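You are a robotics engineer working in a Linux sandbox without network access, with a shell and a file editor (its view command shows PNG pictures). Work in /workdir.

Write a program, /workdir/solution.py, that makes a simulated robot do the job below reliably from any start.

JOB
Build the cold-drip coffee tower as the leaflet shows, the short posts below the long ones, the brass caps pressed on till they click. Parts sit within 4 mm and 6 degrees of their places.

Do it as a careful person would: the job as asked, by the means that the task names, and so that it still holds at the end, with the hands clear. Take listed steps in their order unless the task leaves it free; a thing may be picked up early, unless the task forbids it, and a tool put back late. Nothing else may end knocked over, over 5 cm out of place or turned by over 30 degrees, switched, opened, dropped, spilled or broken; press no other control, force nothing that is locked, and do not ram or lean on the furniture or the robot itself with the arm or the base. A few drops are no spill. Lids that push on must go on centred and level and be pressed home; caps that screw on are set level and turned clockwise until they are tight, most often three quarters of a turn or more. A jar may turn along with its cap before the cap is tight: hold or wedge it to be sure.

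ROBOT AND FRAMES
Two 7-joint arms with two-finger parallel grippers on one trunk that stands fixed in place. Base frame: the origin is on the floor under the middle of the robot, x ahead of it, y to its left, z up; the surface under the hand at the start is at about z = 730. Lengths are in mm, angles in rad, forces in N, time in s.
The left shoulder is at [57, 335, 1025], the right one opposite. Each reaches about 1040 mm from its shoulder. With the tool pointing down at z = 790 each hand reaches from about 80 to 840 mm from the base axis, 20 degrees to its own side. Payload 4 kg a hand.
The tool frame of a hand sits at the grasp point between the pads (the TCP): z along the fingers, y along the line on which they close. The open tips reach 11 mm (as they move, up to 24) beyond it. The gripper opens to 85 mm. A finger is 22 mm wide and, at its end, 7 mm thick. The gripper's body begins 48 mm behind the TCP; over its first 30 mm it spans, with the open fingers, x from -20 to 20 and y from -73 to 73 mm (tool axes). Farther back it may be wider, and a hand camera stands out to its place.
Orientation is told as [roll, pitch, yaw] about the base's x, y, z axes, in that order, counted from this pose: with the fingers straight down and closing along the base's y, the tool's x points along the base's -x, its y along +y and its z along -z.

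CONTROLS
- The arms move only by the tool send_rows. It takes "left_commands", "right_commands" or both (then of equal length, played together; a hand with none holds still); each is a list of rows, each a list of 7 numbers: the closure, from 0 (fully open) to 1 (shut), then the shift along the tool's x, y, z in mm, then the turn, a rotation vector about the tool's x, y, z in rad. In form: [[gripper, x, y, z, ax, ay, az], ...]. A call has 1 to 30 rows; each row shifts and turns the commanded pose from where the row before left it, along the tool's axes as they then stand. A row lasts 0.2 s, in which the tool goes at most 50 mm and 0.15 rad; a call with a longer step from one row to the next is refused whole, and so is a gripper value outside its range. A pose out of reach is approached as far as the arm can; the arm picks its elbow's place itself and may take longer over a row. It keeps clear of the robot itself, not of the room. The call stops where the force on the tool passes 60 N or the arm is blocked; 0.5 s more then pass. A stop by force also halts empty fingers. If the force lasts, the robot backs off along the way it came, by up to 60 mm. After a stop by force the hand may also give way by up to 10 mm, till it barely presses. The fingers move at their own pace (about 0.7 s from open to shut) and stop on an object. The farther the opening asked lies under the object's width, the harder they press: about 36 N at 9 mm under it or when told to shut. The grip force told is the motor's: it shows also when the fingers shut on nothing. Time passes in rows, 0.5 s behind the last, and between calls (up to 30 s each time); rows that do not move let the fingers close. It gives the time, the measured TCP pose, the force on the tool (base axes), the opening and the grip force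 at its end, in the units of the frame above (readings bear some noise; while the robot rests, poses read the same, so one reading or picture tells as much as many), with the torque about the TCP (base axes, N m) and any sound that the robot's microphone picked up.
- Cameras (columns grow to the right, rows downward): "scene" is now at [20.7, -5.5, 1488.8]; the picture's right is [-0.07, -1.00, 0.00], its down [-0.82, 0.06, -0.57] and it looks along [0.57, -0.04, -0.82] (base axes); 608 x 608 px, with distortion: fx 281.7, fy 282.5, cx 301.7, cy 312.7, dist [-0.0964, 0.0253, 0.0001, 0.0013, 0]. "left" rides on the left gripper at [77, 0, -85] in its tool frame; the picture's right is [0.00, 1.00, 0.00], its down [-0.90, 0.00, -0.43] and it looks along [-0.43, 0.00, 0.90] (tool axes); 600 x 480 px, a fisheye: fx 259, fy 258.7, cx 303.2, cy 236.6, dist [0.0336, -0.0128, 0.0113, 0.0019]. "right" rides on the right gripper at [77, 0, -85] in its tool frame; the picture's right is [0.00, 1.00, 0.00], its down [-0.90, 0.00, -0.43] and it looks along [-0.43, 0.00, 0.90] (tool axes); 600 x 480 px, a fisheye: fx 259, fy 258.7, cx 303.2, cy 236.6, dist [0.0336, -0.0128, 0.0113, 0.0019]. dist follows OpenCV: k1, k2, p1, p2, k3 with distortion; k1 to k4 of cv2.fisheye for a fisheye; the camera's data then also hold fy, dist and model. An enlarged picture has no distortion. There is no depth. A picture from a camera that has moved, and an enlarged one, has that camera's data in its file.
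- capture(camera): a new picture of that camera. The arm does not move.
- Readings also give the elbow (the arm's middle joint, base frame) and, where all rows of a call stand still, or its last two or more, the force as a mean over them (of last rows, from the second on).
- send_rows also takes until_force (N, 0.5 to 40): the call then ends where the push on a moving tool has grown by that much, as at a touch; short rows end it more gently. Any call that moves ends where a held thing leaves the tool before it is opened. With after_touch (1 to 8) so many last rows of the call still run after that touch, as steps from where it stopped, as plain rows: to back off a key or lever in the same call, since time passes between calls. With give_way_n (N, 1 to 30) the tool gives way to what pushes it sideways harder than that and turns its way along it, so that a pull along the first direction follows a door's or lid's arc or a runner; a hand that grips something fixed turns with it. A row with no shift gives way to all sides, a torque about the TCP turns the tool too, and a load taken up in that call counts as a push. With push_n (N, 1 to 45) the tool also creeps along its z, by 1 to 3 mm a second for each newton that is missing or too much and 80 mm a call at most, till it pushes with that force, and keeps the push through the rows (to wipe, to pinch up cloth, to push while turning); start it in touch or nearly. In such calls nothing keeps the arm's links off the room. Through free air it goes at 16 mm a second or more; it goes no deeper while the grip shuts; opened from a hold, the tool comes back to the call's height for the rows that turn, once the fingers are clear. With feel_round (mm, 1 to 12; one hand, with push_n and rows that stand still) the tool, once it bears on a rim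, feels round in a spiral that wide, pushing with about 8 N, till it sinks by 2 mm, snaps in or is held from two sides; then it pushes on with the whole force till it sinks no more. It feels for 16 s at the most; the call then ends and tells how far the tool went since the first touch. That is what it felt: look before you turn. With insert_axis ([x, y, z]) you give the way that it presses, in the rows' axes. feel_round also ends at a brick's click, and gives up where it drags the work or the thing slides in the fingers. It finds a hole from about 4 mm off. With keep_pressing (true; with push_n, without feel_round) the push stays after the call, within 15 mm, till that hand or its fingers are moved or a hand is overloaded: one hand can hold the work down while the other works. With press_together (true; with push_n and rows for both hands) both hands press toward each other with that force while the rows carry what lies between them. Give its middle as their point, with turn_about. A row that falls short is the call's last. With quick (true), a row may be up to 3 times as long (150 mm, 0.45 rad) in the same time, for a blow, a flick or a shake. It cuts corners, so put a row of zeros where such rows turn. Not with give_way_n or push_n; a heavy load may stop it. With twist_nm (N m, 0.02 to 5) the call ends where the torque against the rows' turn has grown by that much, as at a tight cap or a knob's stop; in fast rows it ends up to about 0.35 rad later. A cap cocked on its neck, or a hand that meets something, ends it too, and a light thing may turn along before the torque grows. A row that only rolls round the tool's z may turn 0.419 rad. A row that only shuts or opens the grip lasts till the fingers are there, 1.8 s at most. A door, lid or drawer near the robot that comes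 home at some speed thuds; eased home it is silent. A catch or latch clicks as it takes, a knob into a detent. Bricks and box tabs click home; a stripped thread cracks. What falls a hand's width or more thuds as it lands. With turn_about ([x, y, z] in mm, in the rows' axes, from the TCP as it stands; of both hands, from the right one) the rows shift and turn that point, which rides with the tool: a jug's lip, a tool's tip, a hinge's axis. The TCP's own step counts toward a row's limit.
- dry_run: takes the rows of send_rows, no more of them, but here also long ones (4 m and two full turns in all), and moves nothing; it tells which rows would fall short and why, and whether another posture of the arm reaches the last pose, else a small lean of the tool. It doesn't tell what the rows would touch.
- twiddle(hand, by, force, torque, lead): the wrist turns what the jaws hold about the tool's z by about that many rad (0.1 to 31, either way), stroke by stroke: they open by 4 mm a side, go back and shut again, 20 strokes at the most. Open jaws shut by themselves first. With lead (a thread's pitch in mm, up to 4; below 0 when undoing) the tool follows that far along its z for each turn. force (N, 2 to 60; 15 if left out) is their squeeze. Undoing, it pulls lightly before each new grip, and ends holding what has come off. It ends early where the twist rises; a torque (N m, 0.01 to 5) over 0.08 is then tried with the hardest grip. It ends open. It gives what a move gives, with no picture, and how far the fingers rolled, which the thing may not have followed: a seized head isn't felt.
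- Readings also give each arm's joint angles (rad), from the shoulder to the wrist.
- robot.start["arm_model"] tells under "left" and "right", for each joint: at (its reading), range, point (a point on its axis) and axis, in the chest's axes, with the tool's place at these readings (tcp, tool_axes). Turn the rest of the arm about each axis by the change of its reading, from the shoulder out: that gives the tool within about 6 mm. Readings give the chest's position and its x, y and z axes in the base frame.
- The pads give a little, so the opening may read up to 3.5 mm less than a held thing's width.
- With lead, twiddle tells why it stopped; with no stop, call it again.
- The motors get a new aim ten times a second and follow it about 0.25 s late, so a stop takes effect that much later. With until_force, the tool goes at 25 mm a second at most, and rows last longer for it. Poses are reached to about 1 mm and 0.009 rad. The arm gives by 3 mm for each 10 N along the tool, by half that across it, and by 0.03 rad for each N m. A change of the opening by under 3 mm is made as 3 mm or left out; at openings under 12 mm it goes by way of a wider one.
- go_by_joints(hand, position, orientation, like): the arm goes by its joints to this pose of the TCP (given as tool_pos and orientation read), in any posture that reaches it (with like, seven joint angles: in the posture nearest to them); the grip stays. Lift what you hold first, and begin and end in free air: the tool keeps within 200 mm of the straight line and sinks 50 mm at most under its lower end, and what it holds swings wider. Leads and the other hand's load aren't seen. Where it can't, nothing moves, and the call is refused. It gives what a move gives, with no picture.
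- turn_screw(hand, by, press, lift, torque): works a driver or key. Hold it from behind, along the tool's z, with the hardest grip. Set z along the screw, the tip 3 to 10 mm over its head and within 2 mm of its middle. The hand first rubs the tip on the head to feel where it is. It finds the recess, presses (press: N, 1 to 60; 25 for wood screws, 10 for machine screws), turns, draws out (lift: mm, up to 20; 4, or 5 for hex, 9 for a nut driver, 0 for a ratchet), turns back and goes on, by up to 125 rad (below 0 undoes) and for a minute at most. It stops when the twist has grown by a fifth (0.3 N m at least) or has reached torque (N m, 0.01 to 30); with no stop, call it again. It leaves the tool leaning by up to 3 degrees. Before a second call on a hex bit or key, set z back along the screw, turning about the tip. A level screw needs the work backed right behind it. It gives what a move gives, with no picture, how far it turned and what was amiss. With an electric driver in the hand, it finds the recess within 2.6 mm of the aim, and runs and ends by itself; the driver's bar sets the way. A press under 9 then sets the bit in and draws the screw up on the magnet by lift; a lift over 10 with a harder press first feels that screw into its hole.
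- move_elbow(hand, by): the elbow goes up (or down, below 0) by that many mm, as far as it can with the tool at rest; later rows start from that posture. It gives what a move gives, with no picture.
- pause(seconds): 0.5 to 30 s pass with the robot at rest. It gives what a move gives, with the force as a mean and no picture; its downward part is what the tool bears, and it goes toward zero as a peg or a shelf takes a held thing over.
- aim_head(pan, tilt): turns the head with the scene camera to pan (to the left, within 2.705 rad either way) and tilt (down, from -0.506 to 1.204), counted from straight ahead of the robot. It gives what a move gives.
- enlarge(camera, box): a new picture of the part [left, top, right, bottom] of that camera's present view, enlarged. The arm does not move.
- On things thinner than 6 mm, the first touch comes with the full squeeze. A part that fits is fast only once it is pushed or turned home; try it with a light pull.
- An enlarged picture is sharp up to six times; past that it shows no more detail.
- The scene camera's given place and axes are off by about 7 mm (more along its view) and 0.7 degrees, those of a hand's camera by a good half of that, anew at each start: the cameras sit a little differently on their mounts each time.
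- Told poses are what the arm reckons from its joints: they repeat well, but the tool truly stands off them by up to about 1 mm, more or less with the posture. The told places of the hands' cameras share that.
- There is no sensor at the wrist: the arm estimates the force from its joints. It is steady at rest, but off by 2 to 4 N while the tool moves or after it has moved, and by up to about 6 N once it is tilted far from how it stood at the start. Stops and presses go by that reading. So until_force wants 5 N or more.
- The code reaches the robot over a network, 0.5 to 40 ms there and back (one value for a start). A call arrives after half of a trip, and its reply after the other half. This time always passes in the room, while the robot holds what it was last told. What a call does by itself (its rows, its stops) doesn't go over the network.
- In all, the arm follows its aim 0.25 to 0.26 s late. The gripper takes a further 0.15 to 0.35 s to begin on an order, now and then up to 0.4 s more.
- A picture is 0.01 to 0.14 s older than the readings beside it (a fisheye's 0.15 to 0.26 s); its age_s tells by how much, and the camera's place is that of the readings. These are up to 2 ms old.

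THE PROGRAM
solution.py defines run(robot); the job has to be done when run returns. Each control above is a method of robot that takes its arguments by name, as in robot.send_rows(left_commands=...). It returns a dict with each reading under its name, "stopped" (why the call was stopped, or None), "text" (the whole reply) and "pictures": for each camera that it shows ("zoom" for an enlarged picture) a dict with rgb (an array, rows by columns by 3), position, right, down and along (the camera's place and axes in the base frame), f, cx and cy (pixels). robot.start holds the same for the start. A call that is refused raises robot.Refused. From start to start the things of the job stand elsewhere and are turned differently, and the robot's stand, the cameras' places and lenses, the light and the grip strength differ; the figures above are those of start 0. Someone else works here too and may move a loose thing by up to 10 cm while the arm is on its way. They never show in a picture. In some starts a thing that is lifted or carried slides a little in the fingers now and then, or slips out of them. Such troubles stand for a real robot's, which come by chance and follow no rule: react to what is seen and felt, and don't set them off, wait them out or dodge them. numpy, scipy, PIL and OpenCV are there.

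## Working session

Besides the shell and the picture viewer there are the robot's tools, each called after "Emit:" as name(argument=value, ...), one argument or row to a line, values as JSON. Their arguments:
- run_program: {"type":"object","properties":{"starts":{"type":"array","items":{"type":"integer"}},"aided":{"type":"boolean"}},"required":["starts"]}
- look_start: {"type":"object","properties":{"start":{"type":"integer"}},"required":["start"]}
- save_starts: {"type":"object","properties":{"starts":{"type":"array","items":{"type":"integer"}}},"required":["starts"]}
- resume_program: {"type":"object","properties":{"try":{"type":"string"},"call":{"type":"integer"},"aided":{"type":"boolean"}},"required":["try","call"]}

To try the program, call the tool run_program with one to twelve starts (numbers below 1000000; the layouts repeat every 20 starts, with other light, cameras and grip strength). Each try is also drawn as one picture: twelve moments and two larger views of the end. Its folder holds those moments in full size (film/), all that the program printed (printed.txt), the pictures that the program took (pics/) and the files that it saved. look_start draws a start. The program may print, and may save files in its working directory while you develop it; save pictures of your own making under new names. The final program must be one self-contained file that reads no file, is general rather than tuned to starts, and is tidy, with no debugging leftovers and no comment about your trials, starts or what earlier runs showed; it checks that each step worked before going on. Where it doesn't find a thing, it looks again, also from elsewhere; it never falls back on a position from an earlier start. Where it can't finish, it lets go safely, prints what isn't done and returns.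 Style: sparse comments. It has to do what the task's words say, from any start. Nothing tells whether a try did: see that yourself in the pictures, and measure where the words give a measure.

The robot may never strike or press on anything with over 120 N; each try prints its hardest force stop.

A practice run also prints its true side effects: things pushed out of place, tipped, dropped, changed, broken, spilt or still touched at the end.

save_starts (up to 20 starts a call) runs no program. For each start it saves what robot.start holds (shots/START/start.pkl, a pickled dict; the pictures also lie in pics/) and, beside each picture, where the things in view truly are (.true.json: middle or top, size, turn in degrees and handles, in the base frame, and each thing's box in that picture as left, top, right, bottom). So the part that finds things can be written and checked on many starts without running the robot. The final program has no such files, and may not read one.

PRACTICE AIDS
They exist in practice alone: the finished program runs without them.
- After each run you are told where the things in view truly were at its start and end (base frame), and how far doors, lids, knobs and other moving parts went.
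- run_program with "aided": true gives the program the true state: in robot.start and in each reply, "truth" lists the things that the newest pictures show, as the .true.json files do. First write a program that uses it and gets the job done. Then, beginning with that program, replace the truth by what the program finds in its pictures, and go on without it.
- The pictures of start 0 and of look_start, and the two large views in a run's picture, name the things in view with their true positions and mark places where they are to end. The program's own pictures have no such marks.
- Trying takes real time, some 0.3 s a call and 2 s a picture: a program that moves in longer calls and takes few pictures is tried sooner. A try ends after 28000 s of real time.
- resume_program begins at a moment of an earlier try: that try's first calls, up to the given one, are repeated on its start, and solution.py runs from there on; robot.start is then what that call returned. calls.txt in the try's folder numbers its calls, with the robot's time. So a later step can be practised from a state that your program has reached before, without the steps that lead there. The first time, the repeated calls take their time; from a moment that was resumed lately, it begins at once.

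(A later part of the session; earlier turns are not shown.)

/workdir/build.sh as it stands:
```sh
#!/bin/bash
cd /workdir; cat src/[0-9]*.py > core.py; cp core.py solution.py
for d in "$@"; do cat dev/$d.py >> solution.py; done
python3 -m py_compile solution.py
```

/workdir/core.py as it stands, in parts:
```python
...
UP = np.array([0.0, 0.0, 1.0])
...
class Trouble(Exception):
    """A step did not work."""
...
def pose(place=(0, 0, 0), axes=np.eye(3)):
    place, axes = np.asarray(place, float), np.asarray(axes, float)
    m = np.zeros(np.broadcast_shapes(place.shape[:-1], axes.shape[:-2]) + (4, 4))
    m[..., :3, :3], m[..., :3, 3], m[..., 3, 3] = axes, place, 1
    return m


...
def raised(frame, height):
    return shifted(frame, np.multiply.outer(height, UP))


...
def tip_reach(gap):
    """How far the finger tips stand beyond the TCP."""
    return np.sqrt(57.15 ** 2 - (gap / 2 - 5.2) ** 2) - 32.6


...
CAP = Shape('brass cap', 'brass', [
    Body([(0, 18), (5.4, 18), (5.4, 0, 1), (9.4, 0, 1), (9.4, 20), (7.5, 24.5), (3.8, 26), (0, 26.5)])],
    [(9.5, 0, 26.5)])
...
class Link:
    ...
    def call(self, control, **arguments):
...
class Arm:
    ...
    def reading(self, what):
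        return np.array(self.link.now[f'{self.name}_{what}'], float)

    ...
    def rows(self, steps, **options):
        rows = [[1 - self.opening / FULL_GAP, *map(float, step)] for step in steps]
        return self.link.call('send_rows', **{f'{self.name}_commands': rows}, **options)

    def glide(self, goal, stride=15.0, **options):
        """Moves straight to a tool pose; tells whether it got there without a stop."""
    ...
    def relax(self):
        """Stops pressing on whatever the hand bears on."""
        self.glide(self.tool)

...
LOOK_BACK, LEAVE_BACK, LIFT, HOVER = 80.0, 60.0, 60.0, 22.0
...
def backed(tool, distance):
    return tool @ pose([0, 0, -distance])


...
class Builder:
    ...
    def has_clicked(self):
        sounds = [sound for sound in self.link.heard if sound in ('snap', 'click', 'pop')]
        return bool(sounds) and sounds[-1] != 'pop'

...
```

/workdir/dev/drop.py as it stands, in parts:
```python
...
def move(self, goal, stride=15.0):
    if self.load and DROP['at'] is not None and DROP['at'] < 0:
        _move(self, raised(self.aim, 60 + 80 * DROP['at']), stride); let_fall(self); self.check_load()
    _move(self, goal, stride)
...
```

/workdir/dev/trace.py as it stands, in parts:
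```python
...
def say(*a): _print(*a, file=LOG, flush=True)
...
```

```bash
cd /workdir && cat > dev/press.py <<'E'


# ================= practice: find the force at which each cap clicks
def press_home(self, arm, cap):
    axes, start = arm.aim[:3, :3], arm.aim
    side = -axes[:, 0] * np.sign(axes[2, 0])
    on_top = pose(cap.frame[:3, 3] + (CAP.height + 0.5) * UP - 11 * side - (tip_reach(0) - 14) * axes[:, 2], axes)
    arm.move(raised(start, CAP.height + 4))
    arm.opening = 0
    arm.move(raised(on_top, 6), 4)
    zero = arm.reading('ft_force')[2]; forces = []
    for depth in range(8, 52, 2):
        if not self.has_clicked():
            ok = arm.glide(raised(on_top, -depth), 2.5)
            forces.append((depth, round(float(arm.reading('ft_force')[2] - zero)), round(float((arm.tool - on_top)[2, 3]), 1)))
            if not ok: break
    say('!! PRESS', self.has_clicked(), forces[-4:])
    arm.relax()
    if self.done == 13:
        try:
            r = arm.rows(np.zeros((25, 6)), push_n=45, insert_axis=(-UP @ arm.aim[:3, :3]).tolist())
            say('!! PUSH', r['text'][:700].replace('\n', ' | '))
        except Trouble as e: say('!! PUSH', e)
        arm.aim = arm.tool
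        arm.link.call('pause', seconds=0.5); say('!! AFTER', arm.reading('ft_force'), (arm.tool - on_top)[:3, 3])
    arm.glide(raised(on_top, 10))
    arm.glide(backed(arm.aim, LEAVE_BACK), 10)
    if not self.has_clicked():
        raise Trouble('the cap did not click')
Builder.press_home = press_home
E
sed -e 's/count=5/count=3/' -e 's/weights = np.array(.*/weights = np.array([.5, .3, .3, .3, .5, .5, 1.5, .3, .3, .3, .5, 3, 3, 0.01, 1.5, 1, 1.5])/' dev/drop.py > dev/drop3.py; ./build.sh trace drop3 press
```

```text
(no output)
```

Emit:
run_program(
  starts=[115,116,117,118,119,120,121,122],
  aided=true,
)

```text
start 115: the program ran to its end; ended at 1493 s after 670 calls; force stops 0; side effects: none; picture: runs/031_start115/film.png
truly, at the start (base frame, mm): tower base middle [687.0, 10.0, 749.0], turned -91.0 degrees; glass carafe middle [522.0, -34.0, 773.0], turned -116.0 degrees; short post middle [541.0, 289.0, 808.0], turned -91.0 degrees; short post middle [540.0, 230.0, 808.0], turned -91.0 degrees; short post middle [538.0, 170.0, 808.0], turned -91.0 degrees; round shelf middle [781.0, 222.0, 736.0], turned -78.0 degrees; long post middle [601.0, 288.0, 828.0], turned -91.0 degrees; long post middle [600.0, 228.0, 828.0], turned -91.0 degrees; long post middle [598.0, 168.0, 828.0], turned -91.0 degrees; round shelf middle [720.0, -205.0, 736.0], turned -115.0 degrees; glass cylinder middle [524.0, -136.0, 775.0], turned 54.0 degrees; coffee filter middle [548.0, -241.0, 772.0], turned 117.0 degrees; drip valve middle [735.0, -441.0, 754.0], turned 178.0 degrees; water flask middle [737.0, -365.0, 811.0], turned -90.0 degrees; flask stopper middle [543.0, -339.0, 745.0], turned 124.0 degrees; brass cap middle [511.0, 403.0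, 739.0], turned -56.0 degrees
truly, at the end (base frame, mm): tower base middle [687.0, 10.0, 749.0], turned -91.0 degrees; glass carafe middle [688.0, 9.0, 793.0], turned -42.0 degrees; short post middle [655.0, -45.0, 814.0], turned -150.0 degrees; short post middle [656.0, 66.0, 814.0], turned -155.0 degrees; short post middle [751.0, 8.0, 814.0], turned -125.0 degrees; round shelf middle [688.0, 10.0, 856.0], turned -91.0 degrees; long post middle [654.0, -45.0, 946.0], turned -93.0 degrees; long post middle [656.0, 66.0, 946.0], turned -123.0 degrees; long post middle [751.0, 8.0, 946.0], turned -153.0 degrees; round shelf middle [687.0, 10.0, 1008.0], turned -91.0 degrees; glass cylinder middle [688.0, 10.0, 895.0], turned 25.0 degrees; coffee filter middle [687.0, 11.0, 909.0], turned 99.0 degrees; drip valve middle [687.0, 10.0, 1006.0], turned -36.0 degrees; water flask middle [687.0, 9.0, 1073.0], turned 15.0 degrees; flask stopper middle [687.0, 9.0, 1135.0], turned -97.0 degrees; brass cap middle [654.0, -45.0, 1028.0], turned 149.0 degrees
Trouble: the brass cap slipped out of the fingers.
Trouble: the water flask slipped out of the fingers.
Trouble: the flask stopper slipped out of the fingers.
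The tower is built.

start 116: the program ran to its end; ended at 1722 s after 777 calls; force stops 0; side effects: none; picture: runs/031_start116/film.png
truly, at the start (base frame, mm): tower base middle [598.0, 12.0, 749.0], turned -90.0 degrees; glass carafe middle [484.0, -143.0, 773.0], turned 153.0 degrees; short post middle [455.0, 280.0, 808.0], turned -90.0 degrees; short post middle [455.0, 220.0, 808.0], turned -90.0 degrees; short post middle [455.0, 160.0, 808.0], turned -90.0 degrees; round shelf middle [639.0, 274.0, 736.0], turned -89.0 degrees; long post middle [515.0, 280.0, 828.0], turned -90.0 degrees; long post middle [515.0, 220.0, 828.0], turned -90.0 degrees; long post middle [515.0, 160.0, 828.0], turned -90.0 degrees; round shelf middle [811.0, -202.0, 736.0], turned -110.0 degrees; glass cylinder middle [534.0, -261.0, 775.0], turned 44.0 degrees; coffee filter middle [436.0, -326.0, 772.0], turned 37.0 degrees; drip valve middle [583.0, -390.0, 760.0], turned -73.0 degrees; water flask middle [654.0, -368.0, 811.0], turned -73.0 degrees; flask stopper middle [422.0, -411.0, 745.0], turned 137.0 degrees; brass cap middle [488.0, 394.0, 739.0], turned -4.0 degrees
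truly, at the end (base frame, mm): tower base middle [598.0, 12.0, 749.0], turned -90.0 degrees; glass carafe middle [597.0, 12.0, 793.0], turned 166.0 degrees; short post middle [566.0, 69.0, 814.0], turned -122.0 degrees; short post middle [566.0, -43.0, 814.0], turned 132.0 degrees; short post middle [663.0, 14.0, 814.0], turned -148.0 degrees; round shelf middle [607.0, 33.0, 1013.0], turned 29.0 degrees; long post middle [572.0, 80.0, 947.0], turned -108.0 degrees; long post middle [570.0, -27.0, 961.0], turned -153.0 degrees; long post middle [668.0, 24.0, 947.0], turned -75.0 degrees; round shelf middle [599.0, 15.0, 857.0], turned -90.0 degrees; glass cylinder middle [599.0, 15.0, 896.0], turned 150.0 degrees; coffee filter middle [598.0, 15.0, 910.0], turned 109.0 degrees; drip valve middle [540.0, -240.0, 754.0], turned -150.0 degrees; water flask middle [654.0, -368.0, 811.0], turned -73.0 degrees; flask stopper middle [422.0, -411.0, 745.0], turned 137.0 degrees; brass cap middle [672.0, 33.0, 1028.0], turned 14.0 degrees
Trouble: the brass cap slipped out of the fingers.
Trouble: the seat of the drip valve is not where it was.
Trouble: the seat of the drip valve is not where it was.
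Trouble: the seat of the drip valve is not where it was.
Trouble: the seat of the drip valve is not where it was.
Trouble: the seat of the drip valve is not where it was.
Trouble: the seat of the drip valve is not where it was.
Trouble: the seat of the drip valve is not where it was.
Stopped: 7 attempts at a step failed. Not in place: drip valve, water flask, flask stopper

start 117: the program ran to its end; ended at 1968 s after 853 calls; force stops 0; side effects: none; picture: runs/031_start117/film.png
truly, at the start (base frame, mm): tower base middle [623.0, -33.0, 749.0], turned -90.0 degrees; glass carafe middle [455.0, -139.0, 773.0], turned -75.0 degrees; short post middle [436.0, 257.0, 808.0], turned -92.0 degrees; short post middle [434.0, 197.0, 808.0], turned -92.0 degrees; short post middle [431.0, 137.0, 808.0], turned -92.0 degrees; round shelf middle [628.0, 167.0, 736.0], turned -88.0 degrees; long post middle [496.0, 255.0, 828.0], turned -92.0 degrees; long post middle [493.0, 195.0, 828.0], turned -92.0 degrees; long post middle [491.0, 135.0, 828.0], turned -92.0 degrees; round shelf middle [627.0, -237.0, 736.0], turned 172.0 degrees; glass cylinder middle [479.0, -281.0, 775.0], turned -111.0 degrees; coffee filter middle [470.0, -31.0, 772.0], turned 83.0 degrees; drip valve middle [462.0, -405.0, 760.0], turned -88.0 degrees; water flask middle [536.0, -402.0, 811.0], turned -88.0 degrees; flask stopper middle [404.0, -329.0, 745.0], turned 90.0 degrees; brass cap middle [464.0, 374.0, 739.0], turned 152.0 degrees
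truly, at the end (base frame, mm): tower base middle [610.0, -32.0, 749.0], turned -99.0 degrees; glass carafe middle [610.0, -32.0, 793.0], turned -102.0 degrees; short post middle [570.0, -81.0, 814.0], turned -115.0 degrees; short post middle [587.0, 28.0, 814.0], turned -145.0 degrees; round shelf middle [610.0, -32.0, 856.0], turned 21.0 degrees; long post middle [673.0, -42.0, 946.0], turned -69.0 degrees; long post middle [570.0, -81.0, 946.0], turned -110.0 degrees; long post middle [587.0, 28.0, 946.0], turned -90.0 degrees; round shelf middle [610.0, -32.0, 1008.0], turned 141.0 degrees; glass cylinder middle [610.0, -31.0, 895.0], turned -29.0 degrees; coffee filter middle [611.0, -31.0, 909.0], turned 59.0 degrees; drip valve middle [610.0, -31.0, 1006.0], turned 26.0 degrees; water flask middle [610.0, -31.0, 1073.0], turned 61.0 degrees; flask stopper middle [610.0, -31.0, 1135.0], turned 153.0 degrees; brass cap middle [587.0, 28.0, 1028.0], turned 66.0 degrees; brass cap middle [673.0, -42.0, 1028.0], turned 85.0 degrees
Trouble: the short post slipped out of the fingers.
Trouble: the short post is not where it was.
Trouble: the short post slipped out of the fingers.
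Trouble: the long post slipped out of the fingers.
Trouble: the brass cap slipped out of the fingers.
Trouble: the seat of the drip valve is not where it was.
Trouble: the water flask slipped out of the fingers.
Trouble: the flask stopper slipped out of the fingers.
The tower is built.

start 118: the program ran to its end; ended at 1894 s after 683 calls; force stops 0; side effects: drip long1 on the floor; picture: runs/031_start118/film.png
truly, at the start (base frame, mm): tower base middle [581.0, -92.0, 749.0], turned -93.0 degrees; glass carafe middle [419.0, -162.0, 773.0], turned -132.0 degrees; short post middle [387.0, 175.0, 808.0], turned -88.0 degrees; short post middle [389.0, 115.0, 808.0], turned -88.0 degrees; short post middle [392.0, 55.0, 808.0], turned -88.0 degrees; round shelf middle [623.0, 127.0, 736.0], turned -80.0 degrees; long post middle [447.0, 178.0, 828.0], turned -88.0 degrees; long post middle [449.0, 118.0, 828.0], turned -88.0 degrees; long post middle [452.0, 58.0, 828.0], turned -88.0 degrees; round shelf middle [498.0, -322.0, 736.0], turned -177.0 degrees; glass cylinder middle [344.0, -309.0, 775.0], turned -162.0 degrees; coffee filter middle [363.0, -412.0, 772.0], turned 167.0 degrees; drip valve middle [483.0, -493.0, 754.0], turned -51.0 degrees; water flask middle [643.0, -475.0, 811.0], turned -88.0 degrees; flask stopper middle [342.0, -495.0, 745.0], turned 103.0 degrees; brass cap middle [373.0, -58.0, 739.0], turned -49.0 degrees
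truly, at the end (base frame, mm): tower base middle [581.0, -92.0, 749.0], turned -93.0 degrees; glass carafe middle [582.0, -92.0, 793.0], turned -135.0 degrees; short post middle [547.0, -146.0, 814.0], turned 135.0 degrees; short post middle [552.0, -36.0, 814.0], turned -170.0 degrees; round shelf middle [581.0, -93.0, 856.0], turned -92.0 degrees; long post middle [552.0, -35.0, 946.0], turned -77.0 degrees; long post middle [645.0, -95.0, 946.0], turned -65.0 degrees; round shelf middle [498.0, -322.0, 736.0], turned -177.0 degrees; glass cylinder middle [581.0, -94.0, 895.0], turned 153.0 degrees; coffee filter middle [580.0, -94.0, 909.0], turned -104.0 degrees; drip valve middle [483.0, -493.0, 754.0], turned -51.0 degrees; water flask middle [643.0, -475.0, 811.0], turned -88.0 degrees; flask stopper middle [342.0, -495.0, 745.0], turned 103.0 degrees; brass cap middle [373.0, -58.0, 739.0], turned -49.0 degrees; brass cap middle [442.0, 276.0, 739.0], turned -164.0 degrees; brass cap middle [508.0, 358.0, 739.0], turned -33.0 degrees
Trouble: the long post slipped out of the fingers.
Trouble: the long post is not where it was.
Trouble: the long post is not where it was.
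Trouble: the long post is nowhere to be seen.
Trouble: the fingers did not close on the long post.
Trouble: the fingers did not close on the long post.
Trouble: the long post looks different from each side.
Stopped: 7 attempts at a step failed. Not in place: long post, round shelf, brass cap, brass cap, brass cap, drip valve, water flask, flask stopper

start 119: the program ran to its end; ended at 1328 s after 632 calls; force stops 0; side effects: none; picture: runs/031_start119/film.png
truly, at the start (base frame, mm): tower base middle [622.0, 15.0, 749.0], turned -96.0 degrees; glass carafe middle [459.0, -74.0, 773.0], turned -13.0 degrees; short post middle [413.0, 306.0, 808.0], turned -87.0 degrees; short post middle [416.0, 246.0, 808.0], turned -87.0 degrees; short post middle [418.0, 186.0, 808.0], turned -87.0 degrees; round shelf middle [650.0, 286.0, 736.0], turned 111.0 degrees; long post middle [473.0, 308.0, 828.0], turned -87.0 degrees; long post middle [476.0, 248.0, 828.0], turned -87.0 degrees; long post middle [478.0, 188.0, 828.0], turned -87.0 degrees; round shelf middle [741.0, -204.0, 736.0], turned -163.0 degrees; glass cylinder middle [578.0, -194.0, 775.0], turned -103.0 degrees; coffee filter middle [430.0, -229.0, 772.0], turned 126.0 degrees; drip valve middle [582.0, -379.0, 760.0], turned -91.0 degrees; water flask middle [656.0, -380.0, 811.0], turned -91.0 degrees; flask stopper middle [428.0, -329.0, 745.0], turned -90.0 degrees; brass cap middle [416.0, 432.0, 739.0], turned -136.0 degrees
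truly, at the end (base frame, mm): tower base middle [622.0, 15.0, 749.0], turned -96.0 degrees; glass carafe middle [622.0, 16.0, 793.0], turned -5.0 degrees; short post middle [585.0, -37.0, 814.0], turned -139.0 degrees; short post middle [596.0, 74.0, 814.0], turned -172.0 degrees; short post middle [686.0, 9.0, 814.0], turned -153.0 degrees; round shelf middle [622.0, 15.0, 1008.0], turned 24.0 degrees; long post middle [585.0, -37.0, 946.0], turned -99.0 degrees; long post middle [596.0, 74.0, 946.0], turned -140.0 degrees; long post middle [686.0, 9.0, 946.0], turned -53.0 degrees; round shelf middle [623.0, 16.0, 856.0], turned -96.0 degrees; glass cylinder middle [622.0, 16.0, 895.0], turned -91.0 degrees; coffee filter middle [621.0, 17.0, 909.0], turned 108.0 degrees; drip valve middle [623.0, 16.0, 1006.0], turned 8.0 degrees; water flask middle [623.0, 16.0, 1073.0], turned 21.0 degrees; flask stopper middle [622.0, 17.0, 1135.0], turned 62.0 degrees; brass cap middle [585.0, -37.0, 1028.0], turned 132.0 degrees
Trouble: the coffee filter slipped out of the fingers.
Trouble: the drip valve slipped out of the fingers.
Trouble: the flask stopper slipped out of the fingers.
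The tower is built.

start 120: the program ran to its end; ended at 3383 s after 1182 calls; force stops 0; side effects: drip knob3 on the floor; picture: runs/031_start120/film.png
truly, at the start (base frame, mm): tower base middle [640.0, -45.0, 749.0], turned -90.0 degrees; glass carafe middle [494.0, -209.0, 773.0], turned -103.0 degrees; short post middle [478.0, 220.0, 808.0], turned -84.0 degrees; short post middle [484.0, 160.0, 808.0], turned -84.0 degrees; short post middle [491.0, 100.0, 808.0], turned -84.0 degrees; round shelf middle [705.0, 170.0, 736.0], turned -75.0 degrees; long post middle [537.0, 226.0, 828.0], turned -84.0 degrees; long post middle [544.0, 167.0, 828.0], turned -84.0 degrees; long post middle [551.0, 107.0, 828.0], turned -84.0 degrees; round shelf middle [678.0, -253.0, 736.0], turned -112.0 degrees; glass cylinder middle [480.0, -60.0, 775.0], turned 80.0 degrees; coffee filter middle [631.0, -492.0, 772.0], turned -9.0 degrees; drip valve middle [506.0, -307.0, 754.0], turned -166.0 degrees; water flask middle [687.0, -415.0, 811.0], turned -90.0 degrees; flask stopper middle [507.0, -396.0, 745.0], turned 8.0 degrees; brass cap middle [704.0, 313.0, 739.0], turned 169.0 degrees
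truly, at the end (base frame, mm): tower base middle [640.0, -45.0, 749.0], turned -90.0 degrees; glass carafe middle [640.0, -45.0, 793.0], turned -113.0 degrees; short post middle [608.0, 11.0, 814.0], turned -135.0 degrees; short post middle [608.0, -100.0, 814.0], turned 132.0 degrees; short post middle [704.0, -45.0, 814.0], turned -122.0 degrees; round shelf middle [640.0, -46.0, 856.0], turned -90.0 degrees; long post middle [608.0, 11.0, 946.0], turned -88.0 degrees; long post middle [608.0, -100.0, 946.0], turned -88.0 degrees; long post middle [704.0, -45.0, 946.0], turned -33.0 degrees; round shelf middle [640.0, -45.0, 1008.0], turned -90.0 degrees; glass cylinder middle [640.0, -45.0, 895.0], turned 78.0 degrees; coffee filter middle [640.0, -44.0, 909.0], turned 94.0 degrees; drip valve middle [506.0, -307.0, 754.0], turned -166.0 degrees; water flask middle [687.0, -415.0, 811.0], turned -90.0 degrees; flask stopper middle [507.0, -396.0, 745.0], turned 8.0 degrees; brass cap middle [704.0, -45.0, 1028.0], turned 75.0 degrees
Trouble: the glass carafe slipped out of the fingers.
Trouble: the brass cap slipped out of the fingers.
Trouble: the brass cap is nowhere to be seen.
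Trouble: the brass cap is nowhere to be seen.
Trouble: the brass cap is nowhere to be seen.
Trouble: the brass cap is nowhere to be seen.
Trouble: the brass cap is nowhere to be seen.
Trouble: the brass cap is nowhere to be seen.
Trouble: the brass cap is nowhere to be seen.
Stopped: 7 attempts at a step failed. Not in place: brass cap, drip valve, water flask, flask stopper

start 121: the program ran to its end; ended at 1914 s after 849 calls; force stops 0; side effects: drip long2 on the floor; drip knob2 on the floor; picture: runs/031_start121/film.png
truly, at the start (base frame, mm): tower base middle [581.0, -34.0, 749.0], turned -92.0 degrees; glass carafe middle [429.0, -225.0, 773.0], turned -48.0 degrees; short post middle [428.0, 241.0, 808.0], turned -85.0 degrees; short post middle [434.0, 181.0, 808.0], turned -85.0 degrees; short post middle [439.0, 121.0, 808.0], turned -85.0 degrees; round shelf middle [636.0, 167.0, 736.0], turned 2.0 degrees; long post middle [488.0, 246.0, 828.0], turned -85.0 degrees; long post middle [493.0, 186.0, 828.0], turned -85.0 degrees; long post middle [499.0, 126.0, 828.0], turned -85.0 degrees; round shelf middle [628.0, -243.0, 736.0], turned -103.0 degrees; glass cylinder middle [421.0, -54.0, 775.0], turned 85.0 degrees; coffee filter middle [474.0, -346.0, 772.0], turned 160.0 degrees; drip valve middle [541.0, -418.0, 754.0], turned -1.0 degrees; water flask middle [717.0, -417.0, 811.0], turned -91.0 degrees; flask stopper middle [429.0, -470.0, 745.0], turned 30.0 degrees; brass cap middle [489.0, 324.0, 739.0], turned -94.0 degrees
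truly, at the end (base frame, mm): tower base middle [564.0, -19.0, 749.0], turned -104.0 degrees; glass carafe middle [564.0, -19.0, 793.0], turned -138.0 degrees; short post middle [520.0, -65.0, 814.0], turned 125.0 degrees; short post middle [546.0, 43.0, 814.0], turned -157.0 degrees; short post middle [627.0, -34.0, 814.0], turned -145.0 degrees; round shelf middle [564.0, -19.0, 856.0], turned 16.0 degrees; long post middle [724.0, 1180.0, 440.0], turned 0.0 degrees; long post middle [459.0, -387.0, 10.0], turned -41.0 degrees; long post middle [711.0, 391.0, 740.0], turned -5.0 degrees; round shelf middle [676.0, 983.0, 500.0], turned -108.0 degrees; glass cylinder middle [564.0, -20.0, 895.0], turned -121.0 degrees; coffee filter middle [563.0, -19.0, 910.0], turned -107.0 degrees; drip valve middle [568.0, -448.0, 756.0], turned 42.0 degrees; water flask middle [717.0, -420.0, 811.0], turned -84.0 degrees; flask stopper middle [429.0, -470.0, 745.0], turned 30.0 degrees; brass cap middle [612.0, 145.0, 739.0], turned -12.0 degrees
Trouble: the glass cylinder slipped out of the fingers.
Trouble: the cap did not click.
Trouble: the seat of the brass cap is not where it was.
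Trouble: the seat of the brass cap is not where it was.
Trouble: the seat of the brass cap is not where it was.
Trouble: the seat of the brass cap is not where it was.
Trouble: the seat of the brass cap is not where it was.
Trouble: the seat of the brass cap is not where it was.
Stopped: 7 attempts at a step failed. Not in place: brass cap, drip valve, water flask, flask stopper

start 122: the program ran to its end; ended at 1619 s after 742 calls; force stops 3, the hardest at 68 N; side effects: drip knob2 on the floor; picture: runs/031_start122/film.png
truly, at the start (base frame, mm): tower base middle [619.0, -31.0, 749.0], turned -91.0 degrees; glass carafe middle [457.0, -30.0, 773.0], turned 141.0 degrees; short post middle [468.0, 251.0, 808.0], turned -88.0 degrees; short post middle [470.0, 191.0, 808.0], turned -88.0 degrees; short post middle [473.0, 131.0, 808.0], turned -88.0 degrees; round shelf middle [704.0, 249.0, 736.0], turned -15.0 degrees; long post middle [528.0, 253.0, 828.0], turned -88.0 degrees; long post middle [530.0, 193.0, 828.0], turned -88.0 degrees; long post middle [532.0, 133.0, 828.0], turned -88.0 degrees; round shelf middle [663.0, -244.0, 736.0], turned -105.0 degrees; glass cylinder middle [508.0, -206.0, 775.0], turned -67.0 degrees; coffee filter middle [493.0, -311.0, 772.0], turned 7.0 degrees; drip valve middle [572.0, -483.0, 754.0], turned 106.0 degrees; water flask middle [688.0, -412.0, 811.0], turned -91.0 degrees; flask stopper middle [483.0, -418.0, 745.0], turned -166.0 degrees; brass cap middle [488.0, 319.0, 739.0], turned -158.0 degrees
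truly, at the end (base frame, mm): tower base middle [603.0, -13.0, 749.0], turned -111.0 degrees; glass carafe middle [604.0, -14.0, 793.0], turned 86.0 degrees; short post middle [554.0, -54.0, 814.0], turned 123.0 degrees; short post middle [593.0, 50.0, 814.0], turned 174.0 degrees; short post middle [663.0, -36.0, 814.0], turned -159.0 degrees; round shelf middle [604.0, -13.0, 856.0], turned -111.0 degrees; long post middle [529.0, -121.0, 813.0], turned -2.0 degrees; long post middle [435.0, -65.0, 814.0], turned 57.0 degrees; long post middle [451.0, -204.0, 813.0], turned -32.0 degrees; round shelf middle [479.0, -133.0, 736.0], turned -16.0 degrees; glass cylinder middle [603.0, -13.0, 895.0], turned -50.0 degrees; coffee filter middle [603.0, -13.0, 910.0], turned -2.0 degrees; drip valve middle [572.0, -483.0, 754.0], turned 106.0 degrees; water flask middle [688.0, -412.0, 811.0], turned -91.0 degrees; flask stopper middle [483.0, -418.0, 745.0], turned -166.0 degrees; brass cap middle [546.0, -272.0, 739.0], turned 91.0 degrees
Trouble: the glass cylinder slipped out of the fingers.
Trouble: the long post slipped out of the fingers.
Trouble: the brass cap slipped out of the fingers.
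Trouble: the cap did not click.
Trouble: the brass cap does not sit in the fingers as it should.
Trouble: the brass cap is not where it was.
Trouble: the right arm was stopped: stopped (right hand): the force on the tool passed its limit at 66 N (the readings are from after the stop); the commanded pose is now the measured one.
Trouble: the right arm was stopped: stopped (right hand): the force on the tool passed its limit at 65 N (the readings are from after the stop); the commanded pose is now the measured one.
Trouble: the left arm was stopped: stopped (left hand): the force on the tool passed its limit at 68 N (the readings are from after the stop); the commanded pose is now the measured one.
Trouble: the seat of the brass cap is not where it was.
Stopped: 7 attempts at a step failed. Not in place: brass cap, drip valve, water flask, flask stopper
```

```bash
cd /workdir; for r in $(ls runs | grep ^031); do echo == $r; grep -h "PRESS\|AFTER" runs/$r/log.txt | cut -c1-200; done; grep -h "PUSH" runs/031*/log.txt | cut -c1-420
```

```text
== 031_start115
!! PRESS True [(18, 20, 2.0), (20, 22, 1.9), (22, 24, 1.8), (24, 25, 1.0)]
!! PRESS True [(16, 21, 2.0), (18, 23, 1.8), (20, 26, 1.7), (22, 27, 1.3)]
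!! PRESS True [(12, 15, 1.9), (14, 17, 1.9), (16, 19, 1.7), (18, 20, 0.9)]
!! AFTER [0.4 1.8 3. ] [ 6.1 -7.6  0.2]
== 031_start116
!! PRESS True [(8, 14, 1.5)]
!! PRESS True [(8, 14, 0.3)]
!! PRESS True [(8, 18, 2.3), (10, 20, 2.3), (12, 22, 2.2), (14, 24, 1.5)]
!! AFTER [-2.8 -1.8 45.3] [-0.6 -4.6  0.8]
== 031_start117
!! PRESS True [(14, 18, 1.6), (16, 20, 1.5), (18, 23, 1.4), (20, 25, 0.3)]
!! PRESS True [(8, 12, 2.5), (10, 14, 2.0)]
!! PRESS True [(8, 15, 1.8)]
!! AFTER [-2.1  1.9 44.7] [-0.9 -5.3  0.8]
== 031_start118
== 031_start119
!! PRESS True [(8, 12, 2.5), (10, 14, 2.4), (12, 17, 2.4), (14, 19, 1.4)]
!! PRESS True [(10, 18, 1.7), (12, 21, 1.6), (14, 24, 1.4), (16, 26, 0.7)]
!! PRESS True [(8, 14, 2.9), (10, 16, 2.0)]
!! AFTER [-3.9 -0.1  3. ] [  8.9 -11.    0.3]
== 031_start120
!! PRESS True [(8, 12, 3.1), (10, 14, 2.4)]
!! PRESS True [(14, 16, 2.2), (16, 19, 2.1), (18, 20, 2.1), (20, 22, 1.2)]
== 031_start121
!! PRESS True [(14, 22, 2.4), (16, 25, 2.2), (18, 27, 2.1), (20, 28, 1.4)]
!! PRESS True [(8, 19, 2.2)]
!! PRESS True [(8, 12, 1.4)]
!! AFTER [-1.8  0.5 44.9] [ 4.6 -7.8 -0.2]
== 031_start122
!! PRESS True [(16, 18, 1.8), (18, 23, 1.7), (20, 25, 1.6), (22, 27, 0.9)]
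!! PRESS True [(8, 16, 2.5), (10, 18, 2.4), (12, 21, 2.3), (14, 25, 1.2)]
!! PRESS True [(8, 11, 2.0)]
!! AFTER [ 1.4 -3.9 45.7] [ 5.3 -5.4  0.3]
!! PUSH clock: 928.9 | left_tool_pos: [655.0, -48.0, 1054.9] | left_orientation: [-0.058, 1.365, 2.543] | left_ft_force: [0.3, 1.7, 3.2] | left_mean force: [1.09, 0.18, 38.04] | left_wrist_torque: [-0.17, 0.19, -0.53] | left_finger_gap: 0.0 | left_grasp_force: 34.2 | left_joint angles: [0.204, 0.649, -0.546, 1.965, -0.234, -0.824, 0.466] | left_elbow: [307.9, 284.9, 1362.2] | right_tool_pos: [714.1, -296.2, 1305.6] |
!! PUSH clock: 1057.8 | left_tool_pos: [566.5, 69.8, 1055.5] | left_orientation: [-0.115, 1.302, 1.19] | left_ft_force: [-2.7, -1.7, 45.4] | left_mean force: [-2.52, -1.87, 40.9] | left_wrist_torque: [-0.56, 0.33, -0.01] | left_finger_gap: 0.0 | left_grasp_force: 32.1 | left_joint angles: [-0.293, 0.916, -0.496, 1.257, -0.887, 1.457, 2.086] | left_elbow: [376.0, 432.0, 1283.1] | right_tool_pos: [712.6, -296.0, 1306.0
!! PUSH clock: 1358.6 | left_tool_pos: [593.0, 23.9, 1055.6] | left_orientation: [-0.155, 1.267, 1.148] | left_ft_force: [-2.2, 1.9, 44.7] | left_mean force: [-2.1, 2.3, 39.99] | left_wrist_torque: [-0.78, 0.29, -0.14] | left_finger_gap: 0.0 | left_grasp_force: 26.5 | left_joint angles: [-0.154, 0.941, -0.412, 1.126, -0.932, 1.454, 2.032] | left_elbow: [394.1, 388.0, 1274.9] | right_tool_pos: [712.3, -296.0, 1305.6] 
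!! PUSH clock: 901.9 | left_tool_pos: [588.7, -42.8, 1054.9] | left_orientation: [-0.232, 1.391, 2.031] | left_ft_force: [-3.9, 0.0, 3.1] | left_mean force: [-2.75, -1.63, 35.87] | left_wrist_torque: [0.16, -0.3, 0.37] | left_finger_gap: 0.0 | left_grasp_force: 21.7 | left_joint angles: [0.014, 0.607, -0.524, 2.107, 0.468, -0.831, 0.093] | left_elbow: [297.0, 333.0, 1371.9] | right_tool_pos: [713.8, -296.1, 1305.8] |
!! PUSH clock: 1011.3 | left_tool_pos: [546.1, -92.0, 1054.5] | left_orientation: [-0.094, 1.342, 2.241] | left_ft_force: [-1.9, 0.5, 44.9] | left_mean force: [-1.84, 0.51, 39.2] | left_wrist_torque: [0.0, -0.27, 0.19] | left_finger_gap: 0.0 | left_grasp_force: 33.7 | left_joint angles: [0.166, 0.574, -0.641, 2.142, -0.003, -0.808, 0.363] | left_elbow: [283.1, 299.0, 1380.0] | right_tool_pos: [712.9, -295.9, 1306.1] 
!! PUSH clock: 1205.3 | left_tool_pos: [584.3, -86.4, 1055.1] | left_orientation: [-0.157, 1.321, 2.194] | left_ft_force: [1.4, -3.8, 45.6] | left_mean force: [1.53, -3.52, 39.43] | left_wrist_torque: [0.46, 0.03, 0.29] | left_finger_gap: 0.0 | left_grasp_force: 17.6 | left_joint angles: [0.166, 0.581, -0.569, 2.047, 0.072, -0.709, 0.309] | left_elbow: [286.1, 298.9, 1377.9] | right_tool_pos: [712.6, -295.7, 1306.0] 
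```

```bash
cd /workdir && cat build.sh && ls src dev old && wc -l src/*.py && cat dev/press.py
```

```text
#!/bin/bash
cd /workdir; cat src/[0-9]*.py > core.py; cp core.py solution.py
for d in "$@"; do cat dev/$d.py >> solution.py; done
python3 -m py_compile solution.py
dev:
cal.py
drop.py
drop3.py
leaflet.py
press.py
res.py
steps.py
survey.py
top.py
trace.py

old:
src1
src10
src2
src3
src4
src5
src6
src7
src8
src9

src:
1_geometry.py
2_arm.py
3_seeing.py
4_shapes.py
5_finding.py
6_robot.py
7_planning.py
8_surveying.py
9_building.py
   113 src/1_geometry.py
   243 src/2_arm.py
    85 src/3_seeing.py
   478 src/4_shapes.py
   328 src/5_finding.py
   210 src/6_robot.py
   253 src/7_planning.py
   182 src/8_surveying.py
   342 src/9_building.py
  2234 total


# ================= practice: find the force at which each cap clicks
def press_home(self, arm, cap):
    axes, start = arm.aim[:3, :3], arm.aim
    side = -axes[:, 0] * np.sign(axes[2, 0])
    on_top = pose(cap.frame[:3, 3] + (CAP.height + 0.5) * UP - 11 * side - (tip_reach(0) - 14) * axes[:, 2], axes)
    arm.move(raised(start, CAP.height + 4))
    arm.opening = 0
    arm.move(raised(on_top, 6), 4)
    zero = arm.reading('ft_force')[2]; forces = []
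    for depth in range(8, 52, 2):
        if not self.has_clicked():
            ok = arm.glide(raised(on_top, -depth), 2.5)
            forces.append((depth, round(float(arm.reading('ft_force')[2] - zero)), round(float((arm.tool - on_top)[2, 3]), 1)))
            if not ok: break
    say('!! PRESS', self.has_clicked(), forces[-4:])
    arm.relax()
    if self.done == 13:
        try:
            r = arm.rows(np.zeros((25, 6)), push_n=45, insert_axis=(-UP @ arm.aim[:3, :3]).tolist())
            say('!! PUSH', r['text'][:700].replace('\n', ' | '))
        except Trouble as e: say('!! PUSH', e)
        arm.aim = arm.tool
        arm.link.call('pause', seconds=0.5); say('!! AFTER', arm.reading('ft_force'), (arm.tool - on_top)[:3, 3])
    arm.glide(raised(on_top, 10))
    arm.glide(backed(arm.aim, LEAVE_BACK), 10)
    if not self.has_clicked():
        raise Trouble('the cap did not click')
Builder.press_home = press_home
```

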